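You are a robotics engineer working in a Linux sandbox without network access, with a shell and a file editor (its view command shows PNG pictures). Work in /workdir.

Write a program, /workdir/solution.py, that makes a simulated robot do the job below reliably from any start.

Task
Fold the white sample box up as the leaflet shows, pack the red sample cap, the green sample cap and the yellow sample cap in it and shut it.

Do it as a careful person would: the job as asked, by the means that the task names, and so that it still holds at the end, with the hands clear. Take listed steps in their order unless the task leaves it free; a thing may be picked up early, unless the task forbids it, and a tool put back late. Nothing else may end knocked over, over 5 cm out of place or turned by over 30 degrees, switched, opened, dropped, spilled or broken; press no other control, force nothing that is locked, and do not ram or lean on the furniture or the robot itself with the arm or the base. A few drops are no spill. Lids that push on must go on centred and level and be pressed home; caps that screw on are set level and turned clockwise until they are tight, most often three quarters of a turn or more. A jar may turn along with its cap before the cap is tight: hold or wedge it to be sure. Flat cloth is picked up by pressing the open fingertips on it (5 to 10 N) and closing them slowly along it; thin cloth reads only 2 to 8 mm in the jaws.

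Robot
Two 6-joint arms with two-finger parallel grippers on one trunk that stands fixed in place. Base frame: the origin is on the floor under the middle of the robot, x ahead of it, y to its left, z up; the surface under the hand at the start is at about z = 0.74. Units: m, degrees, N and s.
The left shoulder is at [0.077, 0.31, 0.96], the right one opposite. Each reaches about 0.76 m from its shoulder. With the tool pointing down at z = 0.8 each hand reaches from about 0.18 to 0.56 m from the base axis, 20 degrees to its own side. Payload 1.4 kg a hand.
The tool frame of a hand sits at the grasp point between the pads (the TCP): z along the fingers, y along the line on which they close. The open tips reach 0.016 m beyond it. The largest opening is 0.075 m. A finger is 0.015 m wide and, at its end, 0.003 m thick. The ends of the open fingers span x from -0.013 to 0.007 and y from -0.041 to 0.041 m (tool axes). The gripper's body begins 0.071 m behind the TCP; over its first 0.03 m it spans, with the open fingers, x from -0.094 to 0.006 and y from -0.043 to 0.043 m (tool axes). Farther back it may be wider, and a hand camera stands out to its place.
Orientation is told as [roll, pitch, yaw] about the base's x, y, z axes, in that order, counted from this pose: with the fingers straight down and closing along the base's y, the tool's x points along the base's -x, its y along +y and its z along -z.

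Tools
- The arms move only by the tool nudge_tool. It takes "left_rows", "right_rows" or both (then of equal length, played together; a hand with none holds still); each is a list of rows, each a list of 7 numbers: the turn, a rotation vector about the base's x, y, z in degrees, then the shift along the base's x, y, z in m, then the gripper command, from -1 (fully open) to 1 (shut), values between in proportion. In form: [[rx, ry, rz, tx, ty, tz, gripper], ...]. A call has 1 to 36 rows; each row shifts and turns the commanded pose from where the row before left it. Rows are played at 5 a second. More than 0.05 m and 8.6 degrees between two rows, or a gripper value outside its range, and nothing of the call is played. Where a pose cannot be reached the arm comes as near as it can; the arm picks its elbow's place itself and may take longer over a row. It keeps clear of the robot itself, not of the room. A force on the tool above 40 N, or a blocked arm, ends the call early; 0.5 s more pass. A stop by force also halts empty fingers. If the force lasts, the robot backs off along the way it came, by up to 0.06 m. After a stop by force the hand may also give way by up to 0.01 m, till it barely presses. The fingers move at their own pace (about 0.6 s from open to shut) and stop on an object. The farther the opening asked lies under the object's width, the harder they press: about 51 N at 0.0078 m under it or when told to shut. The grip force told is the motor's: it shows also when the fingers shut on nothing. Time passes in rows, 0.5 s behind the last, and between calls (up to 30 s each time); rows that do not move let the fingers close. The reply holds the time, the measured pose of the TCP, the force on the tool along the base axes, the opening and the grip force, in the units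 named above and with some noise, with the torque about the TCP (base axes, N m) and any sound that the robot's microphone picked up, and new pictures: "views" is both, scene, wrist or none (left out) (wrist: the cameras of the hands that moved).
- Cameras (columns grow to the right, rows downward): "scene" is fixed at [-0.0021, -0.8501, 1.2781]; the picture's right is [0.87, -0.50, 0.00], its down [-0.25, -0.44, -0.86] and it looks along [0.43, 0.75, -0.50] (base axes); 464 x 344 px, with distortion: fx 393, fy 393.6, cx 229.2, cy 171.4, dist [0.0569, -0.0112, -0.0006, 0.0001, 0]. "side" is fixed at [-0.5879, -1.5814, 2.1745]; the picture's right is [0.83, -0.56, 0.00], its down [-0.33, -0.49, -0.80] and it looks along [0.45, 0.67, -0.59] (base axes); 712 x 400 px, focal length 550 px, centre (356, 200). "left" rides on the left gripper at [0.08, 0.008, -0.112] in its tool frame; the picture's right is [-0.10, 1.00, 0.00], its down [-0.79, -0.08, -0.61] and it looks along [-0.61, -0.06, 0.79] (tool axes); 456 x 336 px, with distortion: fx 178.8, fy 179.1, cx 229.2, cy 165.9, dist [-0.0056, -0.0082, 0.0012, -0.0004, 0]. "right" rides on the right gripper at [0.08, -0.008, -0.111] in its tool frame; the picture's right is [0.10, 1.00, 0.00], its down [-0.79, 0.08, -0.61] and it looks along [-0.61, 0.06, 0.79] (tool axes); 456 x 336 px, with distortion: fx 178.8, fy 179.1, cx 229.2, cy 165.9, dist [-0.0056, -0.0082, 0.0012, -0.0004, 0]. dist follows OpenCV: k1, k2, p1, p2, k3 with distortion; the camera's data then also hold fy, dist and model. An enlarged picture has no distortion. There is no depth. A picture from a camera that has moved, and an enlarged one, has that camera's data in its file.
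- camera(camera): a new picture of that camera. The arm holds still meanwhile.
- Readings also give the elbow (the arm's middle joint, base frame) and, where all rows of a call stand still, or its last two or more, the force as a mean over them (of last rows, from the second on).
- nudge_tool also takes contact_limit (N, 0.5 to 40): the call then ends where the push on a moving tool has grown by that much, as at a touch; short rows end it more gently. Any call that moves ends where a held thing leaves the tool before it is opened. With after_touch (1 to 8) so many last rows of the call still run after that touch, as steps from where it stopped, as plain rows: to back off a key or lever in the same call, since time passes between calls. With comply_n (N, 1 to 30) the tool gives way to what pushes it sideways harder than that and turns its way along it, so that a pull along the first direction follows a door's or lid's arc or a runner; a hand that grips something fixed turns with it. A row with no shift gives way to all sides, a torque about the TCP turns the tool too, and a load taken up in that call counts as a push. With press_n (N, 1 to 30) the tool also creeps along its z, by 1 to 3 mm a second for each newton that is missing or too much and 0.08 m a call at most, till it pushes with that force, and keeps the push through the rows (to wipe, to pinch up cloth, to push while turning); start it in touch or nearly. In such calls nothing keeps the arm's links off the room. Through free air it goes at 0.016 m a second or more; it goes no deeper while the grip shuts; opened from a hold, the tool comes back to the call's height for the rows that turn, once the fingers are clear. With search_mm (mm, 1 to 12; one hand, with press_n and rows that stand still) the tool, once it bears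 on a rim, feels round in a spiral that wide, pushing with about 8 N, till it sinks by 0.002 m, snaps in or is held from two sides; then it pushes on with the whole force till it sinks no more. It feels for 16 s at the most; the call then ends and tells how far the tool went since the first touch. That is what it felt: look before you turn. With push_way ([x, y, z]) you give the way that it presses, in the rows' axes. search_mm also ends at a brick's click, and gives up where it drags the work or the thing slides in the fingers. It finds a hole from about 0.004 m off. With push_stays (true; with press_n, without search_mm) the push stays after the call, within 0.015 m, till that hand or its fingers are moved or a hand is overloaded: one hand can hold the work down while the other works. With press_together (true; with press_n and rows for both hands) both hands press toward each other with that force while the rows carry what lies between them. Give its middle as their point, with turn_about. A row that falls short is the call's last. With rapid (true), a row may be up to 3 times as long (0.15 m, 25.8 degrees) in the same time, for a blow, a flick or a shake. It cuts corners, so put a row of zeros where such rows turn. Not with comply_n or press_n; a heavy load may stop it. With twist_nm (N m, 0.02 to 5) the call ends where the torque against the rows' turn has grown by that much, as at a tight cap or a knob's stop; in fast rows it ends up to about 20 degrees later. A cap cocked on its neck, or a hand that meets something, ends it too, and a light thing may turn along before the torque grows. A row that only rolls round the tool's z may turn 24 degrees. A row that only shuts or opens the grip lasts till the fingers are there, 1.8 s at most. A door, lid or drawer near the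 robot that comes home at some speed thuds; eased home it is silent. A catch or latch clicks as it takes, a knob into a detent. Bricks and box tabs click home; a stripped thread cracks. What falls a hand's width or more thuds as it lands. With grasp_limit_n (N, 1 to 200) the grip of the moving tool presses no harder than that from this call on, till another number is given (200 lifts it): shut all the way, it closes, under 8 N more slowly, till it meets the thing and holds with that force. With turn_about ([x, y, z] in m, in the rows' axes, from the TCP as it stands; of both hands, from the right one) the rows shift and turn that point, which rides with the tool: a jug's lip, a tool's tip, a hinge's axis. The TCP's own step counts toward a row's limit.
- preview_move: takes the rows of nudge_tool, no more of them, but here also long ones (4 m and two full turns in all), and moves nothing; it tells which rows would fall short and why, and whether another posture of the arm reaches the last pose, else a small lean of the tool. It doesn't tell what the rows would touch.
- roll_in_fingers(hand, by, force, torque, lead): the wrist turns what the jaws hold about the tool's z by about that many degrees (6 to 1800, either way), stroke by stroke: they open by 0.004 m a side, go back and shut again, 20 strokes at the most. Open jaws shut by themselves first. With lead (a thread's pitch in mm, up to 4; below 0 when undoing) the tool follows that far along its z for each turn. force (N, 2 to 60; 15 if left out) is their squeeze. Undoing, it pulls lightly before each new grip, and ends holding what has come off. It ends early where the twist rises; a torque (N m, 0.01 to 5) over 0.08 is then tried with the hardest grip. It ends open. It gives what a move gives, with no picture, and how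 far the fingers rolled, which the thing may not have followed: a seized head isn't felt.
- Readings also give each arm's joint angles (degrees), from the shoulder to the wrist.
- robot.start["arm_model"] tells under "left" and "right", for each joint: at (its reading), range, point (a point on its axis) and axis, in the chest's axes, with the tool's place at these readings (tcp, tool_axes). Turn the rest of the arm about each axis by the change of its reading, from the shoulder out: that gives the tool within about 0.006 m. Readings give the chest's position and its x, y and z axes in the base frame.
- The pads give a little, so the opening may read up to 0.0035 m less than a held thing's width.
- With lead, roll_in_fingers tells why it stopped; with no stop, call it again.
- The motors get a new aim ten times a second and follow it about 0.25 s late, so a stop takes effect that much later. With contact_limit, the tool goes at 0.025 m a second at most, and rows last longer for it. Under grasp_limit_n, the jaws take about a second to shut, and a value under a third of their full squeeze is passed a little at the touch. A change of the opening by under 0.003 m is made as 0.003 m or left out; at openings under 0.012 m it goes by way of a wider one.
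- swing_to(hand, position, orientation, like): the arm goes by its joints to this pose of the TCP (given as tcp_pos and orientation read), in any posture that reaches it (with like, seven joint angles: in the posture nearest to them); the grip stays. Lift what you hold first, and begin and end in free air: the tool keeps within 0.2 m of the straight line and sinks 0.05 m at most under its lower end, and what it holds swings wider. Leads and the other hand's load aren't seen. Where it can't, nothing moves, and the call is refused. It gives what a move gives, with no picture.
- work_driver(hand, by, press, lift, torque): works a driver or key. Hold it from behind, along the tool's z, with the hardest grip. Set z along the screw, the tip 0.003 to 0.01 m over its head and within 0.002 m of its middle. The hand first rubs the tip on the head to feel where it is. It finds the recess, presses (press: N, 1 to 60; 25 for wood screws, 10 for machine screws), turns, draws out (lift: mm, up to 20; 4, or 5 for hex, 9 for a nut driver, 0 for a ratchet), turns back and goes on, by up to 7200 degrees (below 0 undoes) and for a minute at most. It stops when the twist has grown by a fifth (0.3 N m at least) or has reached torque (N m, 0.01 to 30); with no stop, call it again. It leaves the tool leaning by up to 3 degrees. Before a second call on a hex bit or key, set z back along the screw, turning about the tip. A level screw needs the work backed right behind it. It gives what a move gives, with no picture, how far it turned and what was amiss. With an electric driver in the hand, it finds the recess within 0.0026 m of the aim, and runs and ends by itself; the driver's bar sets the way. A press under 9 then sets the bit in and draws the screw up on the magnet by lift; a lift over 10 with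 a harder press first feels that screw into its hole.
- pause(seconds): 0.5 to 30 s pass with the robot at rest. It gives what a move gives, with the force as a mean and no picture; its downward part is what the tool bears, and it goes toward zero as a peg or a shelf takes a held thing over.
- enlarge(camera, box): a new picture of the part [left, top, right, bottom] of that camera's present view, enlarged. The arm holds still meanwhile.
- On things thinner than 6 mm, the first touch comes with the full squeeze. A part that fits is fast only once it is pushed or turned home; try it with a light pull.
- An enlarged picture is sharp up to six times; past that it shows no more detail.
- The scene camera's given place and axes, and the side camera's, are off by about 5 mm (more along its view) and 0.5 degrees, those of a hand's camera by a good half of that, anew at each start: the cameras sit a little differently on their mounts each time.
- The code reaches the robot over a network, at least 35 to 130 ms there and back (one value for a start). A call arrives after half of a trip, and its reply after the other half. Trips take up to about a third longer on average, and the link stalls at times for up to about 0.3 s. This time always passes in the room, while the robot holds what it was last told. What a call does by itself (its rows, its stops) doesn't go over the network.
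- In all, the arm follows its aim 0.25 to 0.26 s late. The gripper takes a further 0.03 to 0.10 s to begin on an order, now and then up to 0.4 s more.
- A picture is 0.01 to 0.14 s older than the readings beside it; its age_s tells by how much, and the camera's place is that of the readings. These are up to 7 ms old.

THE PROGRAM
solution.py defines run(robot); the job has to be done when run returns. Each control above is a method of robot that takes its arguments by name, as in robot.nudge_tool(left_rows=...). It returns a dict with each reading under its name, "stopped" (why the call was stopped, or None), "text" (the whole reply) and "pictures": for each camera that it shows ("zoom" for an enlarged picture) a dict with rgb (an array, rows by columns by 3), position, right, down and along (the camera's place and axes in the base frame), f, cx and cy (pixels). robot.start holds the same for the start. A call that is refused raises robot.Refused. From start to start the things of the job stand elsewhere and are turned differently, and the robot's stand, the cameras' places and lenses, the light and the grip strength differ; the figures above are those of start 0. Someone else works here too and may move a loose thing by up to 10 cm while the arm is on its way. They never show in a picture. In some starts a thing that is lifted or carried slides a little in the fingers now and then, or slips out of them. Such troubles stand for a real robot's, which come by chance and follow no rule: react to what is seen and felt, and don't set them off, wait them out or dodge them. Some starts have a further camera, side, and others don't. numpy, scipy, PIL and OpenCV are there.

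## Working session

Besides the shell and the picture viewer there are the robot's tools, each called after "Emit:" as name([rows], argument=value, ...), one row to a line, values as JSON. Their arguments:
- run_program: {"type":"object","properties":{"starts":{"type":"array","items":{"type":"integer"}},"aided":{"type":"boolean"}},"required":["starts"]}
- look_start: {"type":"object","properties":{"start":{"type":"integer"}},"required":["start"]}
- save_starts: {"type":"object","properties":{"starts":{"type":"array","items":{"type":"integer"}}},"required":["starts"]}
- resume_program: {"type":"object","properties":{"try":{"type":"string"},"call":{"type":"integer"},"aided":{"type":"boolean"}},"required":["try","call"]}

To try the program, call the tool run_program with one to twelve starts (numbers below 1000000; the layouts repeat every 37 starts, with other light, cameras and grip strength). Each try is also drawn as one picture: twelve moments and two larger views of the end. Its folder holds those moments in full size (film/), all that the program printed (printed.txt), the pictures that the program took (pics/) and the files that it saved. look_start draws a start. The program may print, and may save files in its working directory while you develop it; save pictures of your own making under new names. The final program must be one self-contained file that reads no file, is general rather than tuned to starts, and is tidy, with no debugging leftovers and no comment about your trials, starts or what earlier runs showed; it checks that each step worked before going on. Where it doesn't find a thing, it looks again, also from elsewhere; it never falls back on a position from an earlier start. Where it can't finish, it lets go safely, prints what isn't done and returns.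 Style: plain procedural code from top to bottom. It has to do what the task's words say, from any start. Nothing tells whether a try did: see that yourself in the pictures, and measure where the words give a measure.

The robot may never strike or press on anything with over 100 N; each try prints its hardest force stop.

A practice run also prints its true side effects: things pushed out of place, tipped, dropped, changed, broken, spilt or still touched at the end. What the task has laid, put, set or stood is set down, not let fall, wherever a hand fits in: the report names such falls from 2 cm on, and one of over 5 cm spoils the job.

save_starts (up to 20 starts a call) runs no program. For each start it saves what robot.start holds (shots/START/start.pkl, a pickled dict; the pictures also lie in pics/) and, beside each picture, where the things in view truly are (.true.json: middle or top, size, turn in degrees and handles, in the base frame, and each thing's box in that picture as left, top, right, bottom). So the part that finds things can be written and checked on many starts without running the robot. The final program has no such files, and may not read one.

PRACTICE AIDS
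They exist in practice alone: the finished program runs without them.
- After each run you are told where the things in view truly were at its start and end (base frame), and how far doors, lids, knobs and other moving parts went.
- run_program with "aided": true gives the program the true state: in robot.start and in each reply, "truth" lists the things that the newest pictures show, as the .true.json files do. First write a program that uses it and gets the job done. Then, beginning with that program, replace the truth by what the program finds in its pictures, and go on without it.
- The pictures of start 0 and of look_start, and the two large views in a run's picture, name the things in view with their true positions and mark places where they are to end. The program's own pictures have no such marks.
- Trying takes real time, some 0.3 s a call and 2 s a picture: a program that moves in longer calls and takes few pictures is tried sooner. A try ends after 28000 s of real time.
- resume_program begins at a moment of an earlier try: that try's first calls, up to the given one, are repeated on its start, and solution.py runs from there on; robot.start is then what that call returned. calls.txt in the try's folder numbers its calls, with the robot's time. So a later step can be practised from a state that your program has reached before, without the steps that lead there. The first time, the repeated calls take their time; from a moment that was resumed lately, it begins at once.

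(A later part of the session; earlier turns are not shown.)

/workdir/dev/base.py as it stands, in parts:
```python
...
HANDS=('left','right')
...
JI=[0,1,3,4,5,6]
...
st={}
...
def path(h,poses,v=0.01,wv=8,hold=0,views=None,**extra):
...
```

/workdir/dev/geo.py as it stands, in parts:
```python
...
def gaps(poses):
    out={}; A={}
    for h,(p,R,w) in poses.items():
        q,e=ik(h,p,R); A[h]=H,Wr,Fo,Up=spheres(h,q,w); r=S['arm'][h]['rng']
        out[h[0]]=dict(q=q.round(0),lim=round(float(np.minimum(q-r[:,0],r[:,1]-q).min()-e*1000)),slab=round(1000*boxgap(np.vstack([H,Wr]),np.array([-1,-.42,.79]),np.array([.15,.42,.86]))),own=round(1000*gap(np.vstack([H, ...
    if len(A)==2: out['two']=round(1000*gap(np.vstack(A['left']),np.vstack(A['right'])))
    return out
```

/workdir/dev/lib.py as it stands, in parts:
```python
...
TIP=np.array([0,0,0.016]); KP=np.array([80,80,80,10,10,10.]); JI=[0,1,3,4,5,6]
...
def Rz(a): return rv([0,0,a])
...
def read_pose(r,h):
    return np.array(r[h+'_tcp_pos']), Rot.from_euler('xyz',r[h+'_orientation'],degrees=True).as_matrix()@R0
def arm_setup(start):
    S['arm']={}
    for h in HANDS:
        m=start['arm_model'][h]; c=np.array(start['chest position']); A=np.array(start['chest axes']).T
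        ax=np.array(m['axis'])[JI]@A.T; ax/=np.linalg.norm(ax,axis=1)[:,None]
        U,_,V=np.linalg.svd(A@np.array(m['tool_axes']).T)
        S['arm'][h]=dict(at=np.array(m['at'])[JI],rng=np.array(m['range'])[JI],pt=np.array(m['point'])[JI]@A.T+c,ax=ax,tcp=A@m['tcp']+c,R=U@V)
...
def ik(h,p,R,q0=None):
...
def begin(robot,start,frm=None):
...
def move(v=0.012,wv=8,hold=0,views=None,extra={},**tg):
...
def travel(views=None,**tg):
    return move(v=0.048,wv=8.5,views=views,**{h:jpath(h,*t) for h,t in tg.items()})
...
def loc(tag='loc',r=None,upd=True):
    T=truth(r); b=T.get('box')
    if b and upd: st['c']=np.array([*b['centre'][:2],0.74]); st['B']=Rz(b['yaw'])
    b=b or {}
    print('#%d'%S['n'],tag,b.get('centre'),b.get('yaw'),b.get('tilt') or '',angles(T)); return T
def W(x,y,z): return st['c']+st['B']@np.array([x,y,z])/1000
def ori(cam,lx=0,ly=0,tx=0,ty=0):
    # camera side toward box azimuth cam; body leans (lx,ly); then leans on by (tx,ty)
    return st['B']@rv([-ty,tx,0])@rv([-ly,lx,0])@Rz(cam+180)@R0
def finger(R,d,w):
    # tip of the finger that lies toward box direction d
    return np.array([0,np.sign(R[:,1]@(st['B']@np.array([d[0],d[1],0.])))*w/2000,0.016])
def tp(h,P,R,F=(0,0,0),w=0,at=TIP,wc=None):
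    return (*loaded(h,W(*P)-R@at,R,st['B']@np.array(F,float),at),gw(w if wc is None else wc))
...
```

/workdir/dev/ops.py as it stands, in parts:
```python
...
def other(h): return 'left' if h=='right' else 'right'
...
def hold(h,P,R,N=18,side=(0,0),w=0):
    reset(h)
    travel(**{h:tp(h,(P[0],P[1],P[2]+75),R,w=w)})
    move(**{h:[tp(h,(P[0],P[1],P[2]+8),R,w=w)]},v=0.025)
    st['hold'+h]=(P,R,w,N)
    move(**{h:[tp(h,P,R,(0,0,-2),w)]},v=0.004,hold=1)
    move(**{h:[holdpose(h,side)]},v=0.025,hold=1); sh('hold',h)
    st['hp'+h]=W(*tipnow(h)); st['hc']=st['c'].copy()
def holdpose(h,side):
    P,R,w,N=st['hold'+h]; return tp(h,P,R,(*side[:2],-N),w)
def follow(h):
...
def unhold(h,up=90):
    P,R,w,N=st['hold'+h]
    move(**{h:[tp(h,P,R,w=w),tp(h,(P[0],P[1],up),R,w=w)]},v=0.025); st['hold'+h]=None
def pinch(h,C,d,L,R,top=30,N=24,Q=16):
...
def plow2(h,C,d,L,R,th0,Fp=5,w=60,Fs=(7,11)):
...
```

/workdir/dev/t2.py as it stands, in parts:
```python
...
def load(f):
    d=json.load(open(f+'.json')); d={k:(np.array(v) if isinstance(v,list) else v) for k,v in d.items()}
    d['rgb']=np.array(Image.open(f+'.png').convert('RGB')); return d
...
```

```bash
cd /workdir && head -36 runs/051_start2/printed.txt | cut -c1-190
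```

```text
#238 grip l [ -0.1 -93.9  27.8] [ -0.  -84.9  28.2] F [ 0. -0.  1.] w 9.0 21.3
#244 carried [0.404, -0.027, 0.742] -176.0  wt=81 iw=98 fw=90 rfe=90 lfe=90 rs=91 ls=91 lbe=89 rbe=86
#249 cap l [  -2.7 -181.5    4.6] [  27.7 -133.4    4.5] F [ 0. -0.  0.] w 56.9 13.9
#261 cap l [-114.2 -193.9    3.5] [ -91.5 -141.4    3.4] F [-0.  0. -0.] w 57.2 14.6
#273 cap l [  97.1 -238.6    5.1] [ 128.4 -191.1    4.9] F [-0.  0. -0.] w 56.9 11.9
[('r', array([ 35., -22.,  16.]), 0), ('g', array([-35., -26.,  16.]), 0), ('y', array([ 2., 35., 16.]), 0)]
#285 grip l [  0.7 -95.   27.8] [  0.7 -86.   27.8] F [ 0. -0. -1.] w 9.0 34.0
#291 carried [0.407, 0.043, 0.742] -176.0  wt=81 iw=98 fw=90 rfe=90 lfe=90 rs=91 ls=91 rbe=86 lbe=89
#296 down r [133.9 266.8  -1.1] [ 65.1 266.4   1.5] F [-3. -1. 27.] w 68.8 0.1
#297 close r [133.3 267.6  -1.7] [ 76.1 267.5  -0.7] F [ 1.  0. 28.] w 57.2 12.5
#298 lift r [118.2 266.9  26.4] [ 70.9 266.6   3.3] F [ 1. -0. 27.] w 52.6 10.1
#301 pinched [0.406, 0.042, 0.741] -176.0  rlw=14 rbe=86 lbe=89 rs=91
#305 hold l [ 13.2 181.5   1. ]  F [ 1. -0. 18.] w 0.0 42.8
STOP stopped in row 6 (left hand): the arm was blocked (hand on something outside); the commanded pose is now the measured one
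STOP stopped in row 9 (left hand): the arm was blocked (hand on something outside); the commanded pose is now the measured one
50 [ 0. -1.  2.] STOP stopped in row 9 (left hand): the arm was blocked (hand on something outside); the commanded pose is now the measured one
75 [ 54.   6. -21.] STOP stopped in row 9 (left hand): the arm was blocked (hand on something outside); the commanded pose is now the measured one
95 [ 7.  1. -2.] STOP stopped in row 9 (left hand): the arm was blocked (hand on something outside); the commanded pose is now the measured one
115 [-3.  0.  1.] STOP stopped in row 8 (left hand): the arm was blocked (hand on something outside); the commanded pose is now the measured one
135 [-9. -4.  5.] 155 [-11.  -6.   6.] 
STOP stopped in row 3 (left hand): the arm was blocked (hand on something outside); the commanded pose is now the measured one
#317 7 [-19.8   4.8] [0.395, 0.044, 0.742] -170.0  rlw=20 rbe=86 lbe=89 rs=91 ls=91 iw=98 wt=81
#319 11 [-24.9   3.4] [0.395, 0.044, 0.742] -170.0  rlw=20 rbe=86 lbe=89 rs=91 ls=91 iw=98 wt=81
#321 back [0.395, 0.044, 0.742] -170.0  rlw=20 rbe=86 lbe=89 rs=91 ls=91 iw=98 wt=81
#325 down r [-68.1 234.6  15.8] [-137.1  237.8   13.6] F [-3.  6. 28.] w 69.1 0.1
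STOP stopped in row 1 (right hand): the force on the tool passed its limit at 40 N (the readings are from after the stop); the commanded pose is now the measured one
#326 close r [-69.  243.9   6.6] [-123.2  246.5    3.5] F [-0. -1.  0.] w 54.4 0.0
REACH 327 right hand out of reach, approached as far as the arm can row 5 (row 5: the arm would meet the other arm; short by 0.013 m and 1.0 degrees
#327 lift r [-71.  247.2  -0.1] [-118.5  248.2    0.6] F [-2.  0. 26.] w 47.5 10.1
REACH 329 right hand out of reach, approached as far as the arm can row 6 (row 6: the arm can't take that pose from this posture; short by 0.008 m a
#330 pinched [0.399, 0.042, 0.742] -170.0  rbe=86 rlw=20 lbe=89 rs=91 ls=91 iw=98
REACH 331 right hand out of reach, approached as far as the arm can row 1 (row 1: the arm can't take that pose from this posture; short by 0.007 m a
IK! right [ 0.574 -0.201  0.765] [  9.  90.   2.  88.  70. -91.] 0.0078
IK! right [ 0.573 -0.201  0.769] [  9.  90.   2.  88.  70. -91.] 0.0076
IK! right [ 0.572 -0.202  0.774] [  9.  89.   2.  88.  70. -91.] 0.007
IK! right [ 0.57  -0.202  0.778] [  9.  89.   2.  88.  70. -91.] 0.0066
```

```bash
cd /workdir && cat > dev/t7.py <<'E'
import sys; sys.path.insert(0,'/workdir/dev')
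from lib import *
s=pickle.load(open('/workdir/shots/2/start.pkl','rb')); arm_setup(s)
for run,ns in(('039_start2',list(range(27,44))),('051_start2',range(295,312))):
    H=pickle.load(open('/workdir/runs/%s/hist.pkl'%run,'rb'))
    for n in ns:
        r=H[n]['r']
        if 'left_tcp_pos' not in r: continue
        o=[]
        for h in HANDS:
            p,R=read_pose(r,h); c=H[n]['cmd'][h]; q=np.array(r[h+'_joint angles'])[JI]
            o+=[((c[0]-p)*1000).round(),round(np.linalg.norm(c[0]-p)*1000),round(np.degrees(Rot.from_matrix(c[1]@R.T).magnitude())),(ik(h,*c,q)[0]-q).round()]
        print(n,*o,r['stopped'] and r['stopped'][:30])
E
python3 dev/t7.py; grep -l -i "blocked" runs/*/printed.txt
```

```text
27 [-41.  52. -67.] 94 14 [ 1.  6.  3.  4.  4. -1.] [-1. -1. -2.] 3 0 [-0.  0.  0. -1. -0. -0.] None
28 [-41.  52. -67.] 94 14 [ 1.  6.  3.  4.  4. -1.] [-1. -1. -1.] 2 0 [-0.  0.  0. -1. -0. -1.] None
29 [-70.  70. -70.] 121 21 [ 1.  7.  4. 10.  2. -2.] [40.  7. 12.] 42 9 [-0. -0. -1. -7.  2. -1.] None
30 [-71.  71. -69.] 122 21 [ 1.  6.  4. 10.  3. -2.] [36.  9. 18.] 41 8 [-0. -1. -2. -5.  1. -1.] None
31 [-70.  71. -69.] 121 21 [ 1.  7.  4. 10.  3. -2.] [35.  8. 14.] 39 8 [-1. -0. -2. -5.  1. -1.] None
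32 [-70.  71. -69.] 122 21 [ 1.  7.  4. 11.  2. -2.] [40.  7. 11.] 42 9 [-0. -0. -1. -7.  2. -1.] None
33 [-69.  72. -70.] 122 21 [ 1.  7.  4. 10.  3. -2.] [31.  4.  7.] 32 7 [-0.  0. -1. -5.  1. -1.] None
34 [-64.  70. -70.] 118 20 [ 1.  7.  3. 10.  3. -2.] [20. -1.  3.] 20 4 [-0.  0. -1. -3.  2. -1.] None
35 [-56.  68. -70.] 113 19 [ 1.  7.  3.  8.  4. -2.] [ 12.  -9. -12.] 19 3 [-1.  2.  1. -4.  3. -2.] None
37 [-59.  69. -70.] 115 20 [ 1.  7.  3.  9.  3. -2.] [ 11. -11. -16.] 23 4 [-1.  3.  1. -5.  3. -2.] None
39 [-63.  69. -69.] 116 20 [ 1.  7.  3. 10.  3. -2.] [  9. -13. -20.] 25 5 [-0.  3.  1. -6.  4. -2.] None
41 [-67.  71. -69.] 120 21 [ 1.  7.  4. 10.  3. -2.] [  6. -14. -20.] 25 5 [-0.  3.  1. -4.  4. -2.] None
43 [-71.  71. -69.] 122 21 [ 1.  7.  4. 11.  2. -2.] [  6. -17. -27.] 33 5 [-1.  5.  2. -6.  5. -3.] None
295 [-3.  5.  3.] 6 1 [-0. -0. -0.  1.  1. -1.] [-7.  1. -4.] 8 2 [ 1.  1. -0.  1.  0.  1.] None
296 [-3.  5.  3.] 6 1 [-0. -0. -0.  1.  1. -1.] [-52.  -7. -24.] 58 11 [ 1.  5.  2.  3. -2.  2.] None
297 [-3.  5.  3.] 6 1 [-0. -0. -0.  1.  1. -1.] [-47.  -5. -22.] 53 10 [ 1.  5.  2.  2. -2.  1.] None
298 [-3.  4.  3.] 6 1 [-0. -0. -0.  1.  1. -1.] [ 19.  10. -49.] 54 6 [  0.   6.   1. -12.  -1.  -2.] None
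299 [-3.  4.  3.] 6 1 [-0. -0. -0.  1.  1. -1.] [  8.   4. -19.] 21 2 [ 1.  2. -0. -4.  0. -0.] None
300 [-3.  5.  3.] 6 1 [-0. -0. -0.  1.  1. -1.] [-2.  1.  6.] 6 1 [ 1. -0. -1.  2.  1.  1.] None
302 [ 3.  5. -1.] 6 1 [-1.  1. -1.  2. -0. -1.] [-1.  2.  6.] 6 1 [ 1. -0. -1.  2.  1.  1.] None
303 [ -0.  12. -18.] 21 3 [-0.  2. -0.  1.  1. -1.] [-1.  6.  6.] 8 1 [ 1. -0. -1.  2. -1.  0.] None
304 [ -6.  25. -32.] 41 7 [-0.  3.  0.  3.  3. -1.] [ 0. 10.  7.] 12 2 [ 1. -0. -2.  2. -2. -0.] None
305 [-45.  76. -83.] 121 20 [-0.  7.  3.  9.  5. -2.] [3. 6. 7.] 10 0 [ 1. -0. -2.  2. -0.  0.] None
306 [-45.  76. -83.] 121 20 [-0.  7.  3.  9.  5. -2.] [-2.  2.  5.] 6 1 [ 1. -1. -1.  2.  0.  1.] None
307 [-45.  76. -83.] 121 20 [-0.  7.  3.  9.  5. -2.] [-2.  2.  2.] 3 1 [ 1. -0. -1.  2.  0.  1.] None
308 [-45.  76. -83.] 121 20 [-0.  7.  3.  9.  5. -2.] [-2.  2.  3.] 4 2 [ 1. -0. -1.  2.  1.  1.] None
309 [0. 0. 0.] 0 0 [-0.  0.  0. -0. -0. -0.] [0. 0. 0.] 0 0 [ 0. -0. -0.  0. -0.  0.] stopped in row 6 (left hand): 
310 [0. 0. 0.] 0 0 [ 0. -0.  0.  0. -0.  0.] [0. 0. 0.] 0 0 [-0.  0.  0. -0. -0.  0.] stopped in row 9 (left hand): 
311 [0. 0. 0.] 0 0 [-0.  0.  0. -0.  0.  0.] [0. 0. 0.] 0 0 [ 0.  0.  0.  0. -0. -0.] stopped in row 9 (left hand): 
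runs/024_start2/printed.txt
runs/027_start2/printed.txt
runs/028_start2/printed.txt
runs/051_start2/printed.txt
```

```bash
cd /workdir && python3 - <<'E'
s=open('dev/ops.py').read()
s=s.replace("""    P,R,w,N=st['hold'+h]; return tp(h,P,R,(*side[:2],-N),w)""","""    P,R,w,N=st['hold'+h]; p0=tp(h,P,R,w=w)[0]
    while True:
        out=tp(h,P,R,(*side[:2],-N),w)
        if np.linalg.norm(out[0]-p0)<0.118 or N<8: return out
        N-=1""")
open('dev/ops.py','w').write(s)
E
cat > dev/e10.py <<'E'
def run(robot):
    begin(robot,2,('051_start2',301)); st['lax']=0
    pinch('right',(-82,265),(-1,0),43.5,ori(90,0,0),top=28); T=loc('pinched')
    pinch('right',(30,316),(0,1),43,ori(0),top=28); T=loc('pinched')
    move(right=[tp('right',(30,330,80),ori(0),w=60)],v=0.03)
    hold('left',(5,175,3),ori(0,10,-22),18)
    for sx in(1,-1):
        plow2('right',(sx*82,262),(sx,0),43.5,ori(90,0,20,sx*5,0),T['right lid wing' if sx>0 else 'left lid wing']['now'])
    unhold('left',70); travel(right=tp('right',(0,370,60),ori(0,0,0,0,8),w=60))
    hold('left',(5,225,3),ori(0,14,-28),14)
    plow2('right',(0,316),(0,1),43,ori(0,0,0,0,8),T['lid flap']['now'])
E
cat dev/lib.py dev/ops.py dev/e10.py > solution.py
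cat > dev/t5.py <<'E'
exec(open('/workdir/dev/chk.py').read()); exec(open('/workdir/dev/geo.py').read()); exec(open('/workdir/dev/ops.py').read())
st['c']=np.array([0.406,0.042,0.74]); st['B']=Rz(184)
def g(h,P,R,w,H,at=TIP):
    G=gaps({h:(W(*P)-R@at,R,w),other(h):H}); print(np.round(P),G[h[0]],G['two'],G[other(h)[0]]['q'])
RH=ori(0,10,-22); H=(W(5,175,3)-RH@TIP,RH,0)
for sx in(1,-1):
  R=ori(90,0,20,sx*5,0)
  for x,z in((135,3),(82,38),(48,6)): g('right',(sx*x,262,z),R,60,H,finger(R,(sx,0),60))
RH=ori(0,14,-28); H=(W(5,225,3)-RH@TIP,RH,0); R=ori(0,0,0,0,8)
for y,z in((368,3),(316,38),(282,6)): g('right',(0,y,z),R,60,H,finger(R,(0,1),60))
E
python3 dev/t5.py
```

```text
[135 262   3] {'q': array([ 12.,  17., 142.,  13.,  71., -82.]), 'lim': 33, 'slab': 106, 'own': 125} 46 [45. 61. 66. 29. 83. 51.]
[ 82 262  38] {'q': array([ 10.,  19., 127.,  27.,  71., -83.]), 'lim': 35, 'slab': 159, 'own': 160} 38 [45. 61. 66. 29. 83. 51.]
[ 48 262   6] {'q': array([ 10.,  30., 120.,  23.,  71., -84.]), 'lim': 34, 'slab': 192, 'own': 171} 17 [45. 61. 66. 29. 83. 51.]
[-135  262    3] {'q': array([  8.,  63.,  58.,  63.,  70., -86.]), 'lim': 25, 'slab': 330, 'own': 180} 19 [45. 61. 66. 29. 83. 51.]
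[-82 262  38] {'q': array([  8.,  47.,  81.,  56.,  70., -85.]), 'lim': 32, 'slab': 277, 'own': 180} 30 [45. 61. 66. 29. 83. 51.]
[-48 262   6] {'q': array([  9.,  43.,  95.,  45.,  70., -85.]), 'lim': 33, 'slab': 244, 'own': 180} 18 [45. 61. 66. 29. 83. 51.]
[  0 368   3] {'q': array([-2., 46., 93., 43., 82., -7.]), 'lim': 45, 'slab': 174, 'own': 180} 76 [48. 65. 62. 22. 84. 54.]
[  0 316  38] {'q': array([ 5., 41., 92., 47., 82.,  1.]), 'lim': 41, 'slab': 177, 'own': 169} 22 [48. 65. 62. 22. 84. 54.]
[  0 282   6] {'q': array([ 9., 45., 93., 41., 82.,  5.]), 'lim': 47, 'slab': 168, 'own': 180} -6 [48. 65. 62. 22. 84. 54.]
```

```bash
cd /workdir; ls; ls dev; wc -l dev/*.py; cat dev/lib.py
```

```text
dev
pics
runs
shots
solution.py
start0
base.py
body.pkl
chk.py
e1.py
e10.py
e2.py
e3.py
e4.py
e5.py
e6.py
e7.py
e8.py
e9.py
fitkp.py
geo.py
kin.py
lib.py
mont.py
ops.py
t1.py
t2.py
t3.py
t4.py
t5.py
t6.py
t7.py
  150 dev/base.py
    6 dev/chk.py
   21 dev/e1.py
   11 dev/e10.py
   36 dev/e2.py
   37 dev/e3.py
   22 dev/e4.py
   23 dev/e5.py
   31 dev/e6.py
   39 dev/e7.py
   30 dev/e8.py
    7 dev/e9.py
   18 dev/fitkp.py
   20 dev/geo.py
    2 dev/kin.py
  146 dev/lib.py
   13 dev/mont.py
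  251 dev/ops.py
   22 dev/t1.py
   22 dev/t2.py
   16 dev/t3.py
   16 dev/t4.py
   10 dev/t5.py
   14 dev/t6.py
   13 dev/t7.py
  976 total
import numpy as np, cv2, pickle, time, json, os
from scipy.spatial.transform import Rotation as Rot
R0=np.diag([-1.,1,-1]); HANDS=('left','right'); S={}; st={}
TIP=np.array([0,0,0.016]); KP=np.array([80,80,80,10,10,10.]); JI=[0,1,3,4,5,6]
def rv(v): return Rot.from_rotvec(np.radians(np.asarray(v,float))).as_matrix()
def Rz(a): return rv([0,0,a])
def Rx(a): return rv([a,0,0])
def Ry(a): return rv([0,a,0])
def cs(a): return np.cos(np.radians(a)),np.sin(np.radians(a))
def gw(w): return float(np.clip(1-2*w/75.,-1,1))
def read_pose(r,h):
    return np.array(r[h+'_tcp_pos']), Rot.from_euler('xyz',r[h+'_orientation'],degrees=True).as_matrix()@R0
def arm_setup(start):
    S['arm']={}
    for h in HANDS:
        m=start['arm_model'][h]; c=np.array(start['chest position']); A=np.array(start['chest axes']).T
        ax=np.array(m['axis'])[JI]@A.T; ax/=np.linalg.norm(ax,axis=1)[:,None]
        U,_,V=np.linalg.svd(A@np.array(m['tool_axes']).T)
        S['arm'][h]=dict(at=np.array(m['at'])[JI],rng=np.array(m['range'])[JI],pt=np.array(m['point'])[JI]@A.T+c,ax=ax,tcp=A@m['tcp']+c,R=U@V)
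def rodr(a,t):
    K=np.array([[0,-a[2],a[1]],[a[2],0,-a[0]],[-a[1],a[0],0]]); return np.eye(3)+np.sin(t)*K+(1-np.cos(t))*K@K
def fk(h,q,full=False):
    m=S['arm'][h]; R=np.eye(3); t=np.zeros(3); pts=[]; axs=[]
    for i in range(6):
        pts.append(R@m['pt'][i]+t); axs.append(R@m['ax'][i])
        Q=rodr(m['ax'][i],np.radians(q[i]-m['at'][i]))
        t=t+R@(m['pt'][i]-Q@m['pt'][i]); R=R@Q
    p=R@m['tcp']+t; Rt=R@m['R']
    if not full: return p,Rt
    pts=np.array(pts); axs=np.array(axs)
    return p,Rt,pts,axs,np.vstack([np.cross(axs,p-pts).T,axs.T])
def ik(h,p,R,q0=None):
    m=S['arm'][h]
    if q0 is None:
        a=np.degrees(np.arctan2(p[1]-m['pt'][0][1],p[0]-m['pt'][0][0]))*m['ax'][0][2]
        q0=[a,45,85,40,90,0]
    q=np.array(q0,float)
    for it in range(60):
        pc,Rc,_,_,J=fk(h,q,True)
        e=np.r_[p-pc,0.2*Rot.from_matrix(R@Rc.T).as_rotvec()]
        if np.linalg.norm(e)<2e-5: break
        J=J*np.array([1,1,1,.2,.2,.2])[:,None]
        dq=np.degrees(np.linalg.solve(J.T@J+1e-5*np.eye(6),J.T@e))
        q=np.clip(q+dq*min(1,20/np.abs(dq).max()),m['rng'][:,0],m['rng'][:,1])
    return q,np.linalg.norm(e)
def loaded(h,p,R,F,at=TIP):
    q,e=ik(h,p,R)
    if e>1e-3: print('IK!',h,p.round(3),q.round(0),round(e,4))
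    p1,R1,pts,axs,J=fk(h,q,True)
    tau=np.cross(axs,p1+R1@at-pts)@np.asarray(F,float)
    p2,R2=fk(h,q+np.degrees(tau/KP))
    return p+p2-p1,R2@R1.T@R
def begin(robot,start,frm=None):
    s=pickle.load(open('/workdir/shots/%d/start.pkl'%start,'rb')) if frm else robot.start
    S.update(robot=robot,r=robot.start,start=s,n=0,hist={}); arm_setup(s)
    S['cmd']={h:list(read_pose(s,h)) for h in HANDS}; S['grip']={h:-1.0 for h in HANDS}
    if frm:
        S['n']=frm[1]; S['hist']=pickle.load(open('/workdir/runs/%s/hist.pkl'%frm[0],'rb'))
        k=S['hist'][frm[1]]; S['cmd']=k['cmd']; S['grip']=k['grip']; st.update(k['st'])
        S['hist']={n:v for n,v in S['hist'].items() if n<=frm[1]}
        if 'left_tcp_pos' not in S['r']: S['r']=[v['r'] for n,v in sorted(S['hist'].items()) if 'left_tcp_pos' in v['r']][-1]
        for h in HANDS: st['hp'+h]=W(*tipnow(h))
def call(name,**kw):
    r=getattr(S['robot'],name)(**kw); S['n']+=1
    if 'left_tcp_pos' in r: S['r']=r
    bad=bool(r.get('stopped'))
    if bad:
        print('STOP',r['stopped'])
        if 'measured one' in r['stopped']:
            for h in HANDS:
                if h+'_rows' in kw: S['cmd'][h]=list(read_pose(r,h))
    for k in r:
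        if 'sound' in k or 'heard' in k: print('SOUND',S['n'],r[k])
        if 'reach' in k: print('REACH',S['n'],k[:60],str(r[k])[:80]); bad=True
    S['hist'][S['n']]=pickle.loads(pickle.dumps(dict(cmd=S['cmd'],grip=S['grip'],st=st,r={k:v for k,v in r.items() if k not in('pictures','text','truth')})))
    pickle.dump(S['hist'],open('hist.pkl','wb'))
    if bad and not st.get('lax'): loc('abort'); raise SystemExit
    return r
def mkrows(h,poses,v,wv):
    rows=[]; p0,Ra=S['cmd'][h]; out=[]
    for p,R,g in poses:
        w=np.degrees(Rot.from_matrix(R@Ra.T).as_rotvec())
        n=max(1,int(np.ceil(np.linalg.norm(p-p0)/v-1e-6)),int(np.ceil(np.linalg.norm(w)/wv-1e-6)))
        for i in range(1,n+1):
            rows.append([float(x) for x in (*(w/n),*((p-p0)/n),g)]); out.append((p0+(p-p0)*i/n,rv(w*i/n)@Ra,g))
        p0,Ra=p,R
    return rows,out
def move(v=0.012,wv=8,hold=0,views=None,extra={},**tg):
    RR={h:mkrows(h,P,v,wv) for h,P in tg.items()}; n=max(len(x[0]) for x in RR.values())+hold
    for h,(rows,out) in RR.items():
        k=n-len(rows); rows+=[[0,0,0,0,0,0,out[-1][2]]]*k; out+=[out[-1]]*k
    for i in range(0,n,36):
        kw={h+'_rows':RR[h][0][i:i+36] for h in RR}
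        if views and i+36>=n: kw['views']=views
        for h in RR:
            p,R,g=RR[h][1][min(n,i+36)-1]; S['cmd'][h]=[p,R]; S['grip'][h]=g
        r=call('nudge_tool',**kw,**extra)
        if r['stopped']: break
    return r
def jpath(h,p,R,g,frm=None):
    frm=frm or S['cmd'][h]
    q0,_=ik(h,*frm[:2]); q1,e=ik(h,p,R)
    n=max(1,int(np.abs(q1-q0).max()/7)+1,int(np.linalg.norm(p-frm[0])/0.035)+1)
    return [(*fk(h,q0+(q1-q0)*i/n),g) for i in range(1,n)]+[(p,R,g)]
def travel(views=None,**tg):
    return move(v=0.048,wv=8.5,views=views,**{h:jpath(h,*t) for h,t in tg.items()})
def project(pic,P):
    d=np.asarray(P,float)-pic['position']
    x=d@pic['right']/(d@pic['along']); y=d@pic['down']/(d@pic['along'])
    if pic.get('dist') is not None:
        k1,k2,p1,p2,k3=pic['dist']; r2=x*x+y*y; k=1+k1*r2+k2*r2*r2+k3*r2**3
        x,y=x*k+2*p1*x*y+p2*(r2+2*x*x),y*k+p1*(r2+2*y*y)+2*p2*x*y
    return np.stack([pic['f']*x+pic['cx'],pic.get('fy',pic['f'])*y+pic['cy']],-1)
def zoom(P=None,rad=0.16,cam='scene'):
    P=W(0,0,30) if P is None else W(*P)
    pic=S['start']['pictures'][cam]
    u=project(pic,P); k=rad*pic['f']/((np.asarray(P)-pic['position'])@pic['along'])
    H,Wd=pic['rgb'].shape[:2]
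    box=[max(0,u[0]-k*1.33),max(0,u[1]-k),min(Wd,u[0]+k*1.33),min(H,u[1]+k)]
    return call('enlarge',camera=cam,box=[int(b) for b in box])
def truth(r=None):
    if r is None: r=zoom()
    L=r['truth'] if isinstance(r['truth'],list) else r['truth']['things']
    return {t['name'].replace('white sample box','box').replace('box ',''):t for t in L}
def angles(T): return ' '.join('%s=%.0f'%(''.join(w[0] for w in k.split()),t['now']) for k,t in T.items() if 'now' in t and abs(t['now'])>0.9)
def loc(tag='loc',r=None,upd=True):
    T=truth(r); b=T.get('box')
    if b and upd: st['c']=np.array([*b['centre'][:2],0.74]); st['B']=Rz(b['yaw'])
    b=b or {}
    print('#%d'%S['n'],tag,b.get('centre'),b.get('yaw'),b.get('tilt') or '',angles(T)); return T
def W(x,y,z): return st['c']+st['B']@np.array([x,y,z])/1000
def ori(cam,lx=0,ly=0,tx=0,ty=0):
    # camera side toward box azimuth cam; body leans (lx,ly); then leans on by (tx,ty)
    return st['B']@rv([-ty,tx,0])@rv([-ly,lx,0])@Rz(cam+180)@R0
def finger(R,d,w):
    # tip of the finger that lies toward box direction d
    return np.array([0,np.sign(R[:,1]@(st['B']@np.array([d[0],d[1],0.])))*w/2000,0.016])
def tp(h,P,R,F=(0,0,0),w=0,at=TIP,wc=None):
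    return (*loaded(h,W(*P)-R@at,R,st['B']@np.array(F,float),at),gw(w if wc is None else wc))
def tipnow(h,at=TIP):
    p,R=read_pose(S['r'],h); return (p+R@at-st['c'])@st['B']*1000
def sh(tag,h):
    r=S['r']; w=r[h+'_gripper_width']
    a,b=[tipnow(h,TIP+[0,s*w/2,0]).round(1) for s in(1,-1)]
    print('#%d'%S['n'],tag,h[0],a,b if w>0.004 else '','F',(np.array(r[h+'_contact_force'])@st['B']).round(0),'w',round(w*1000,1),r[h+'_grasp_force'])
np.set_printoptions(suppress=True,linewidth=200)
```

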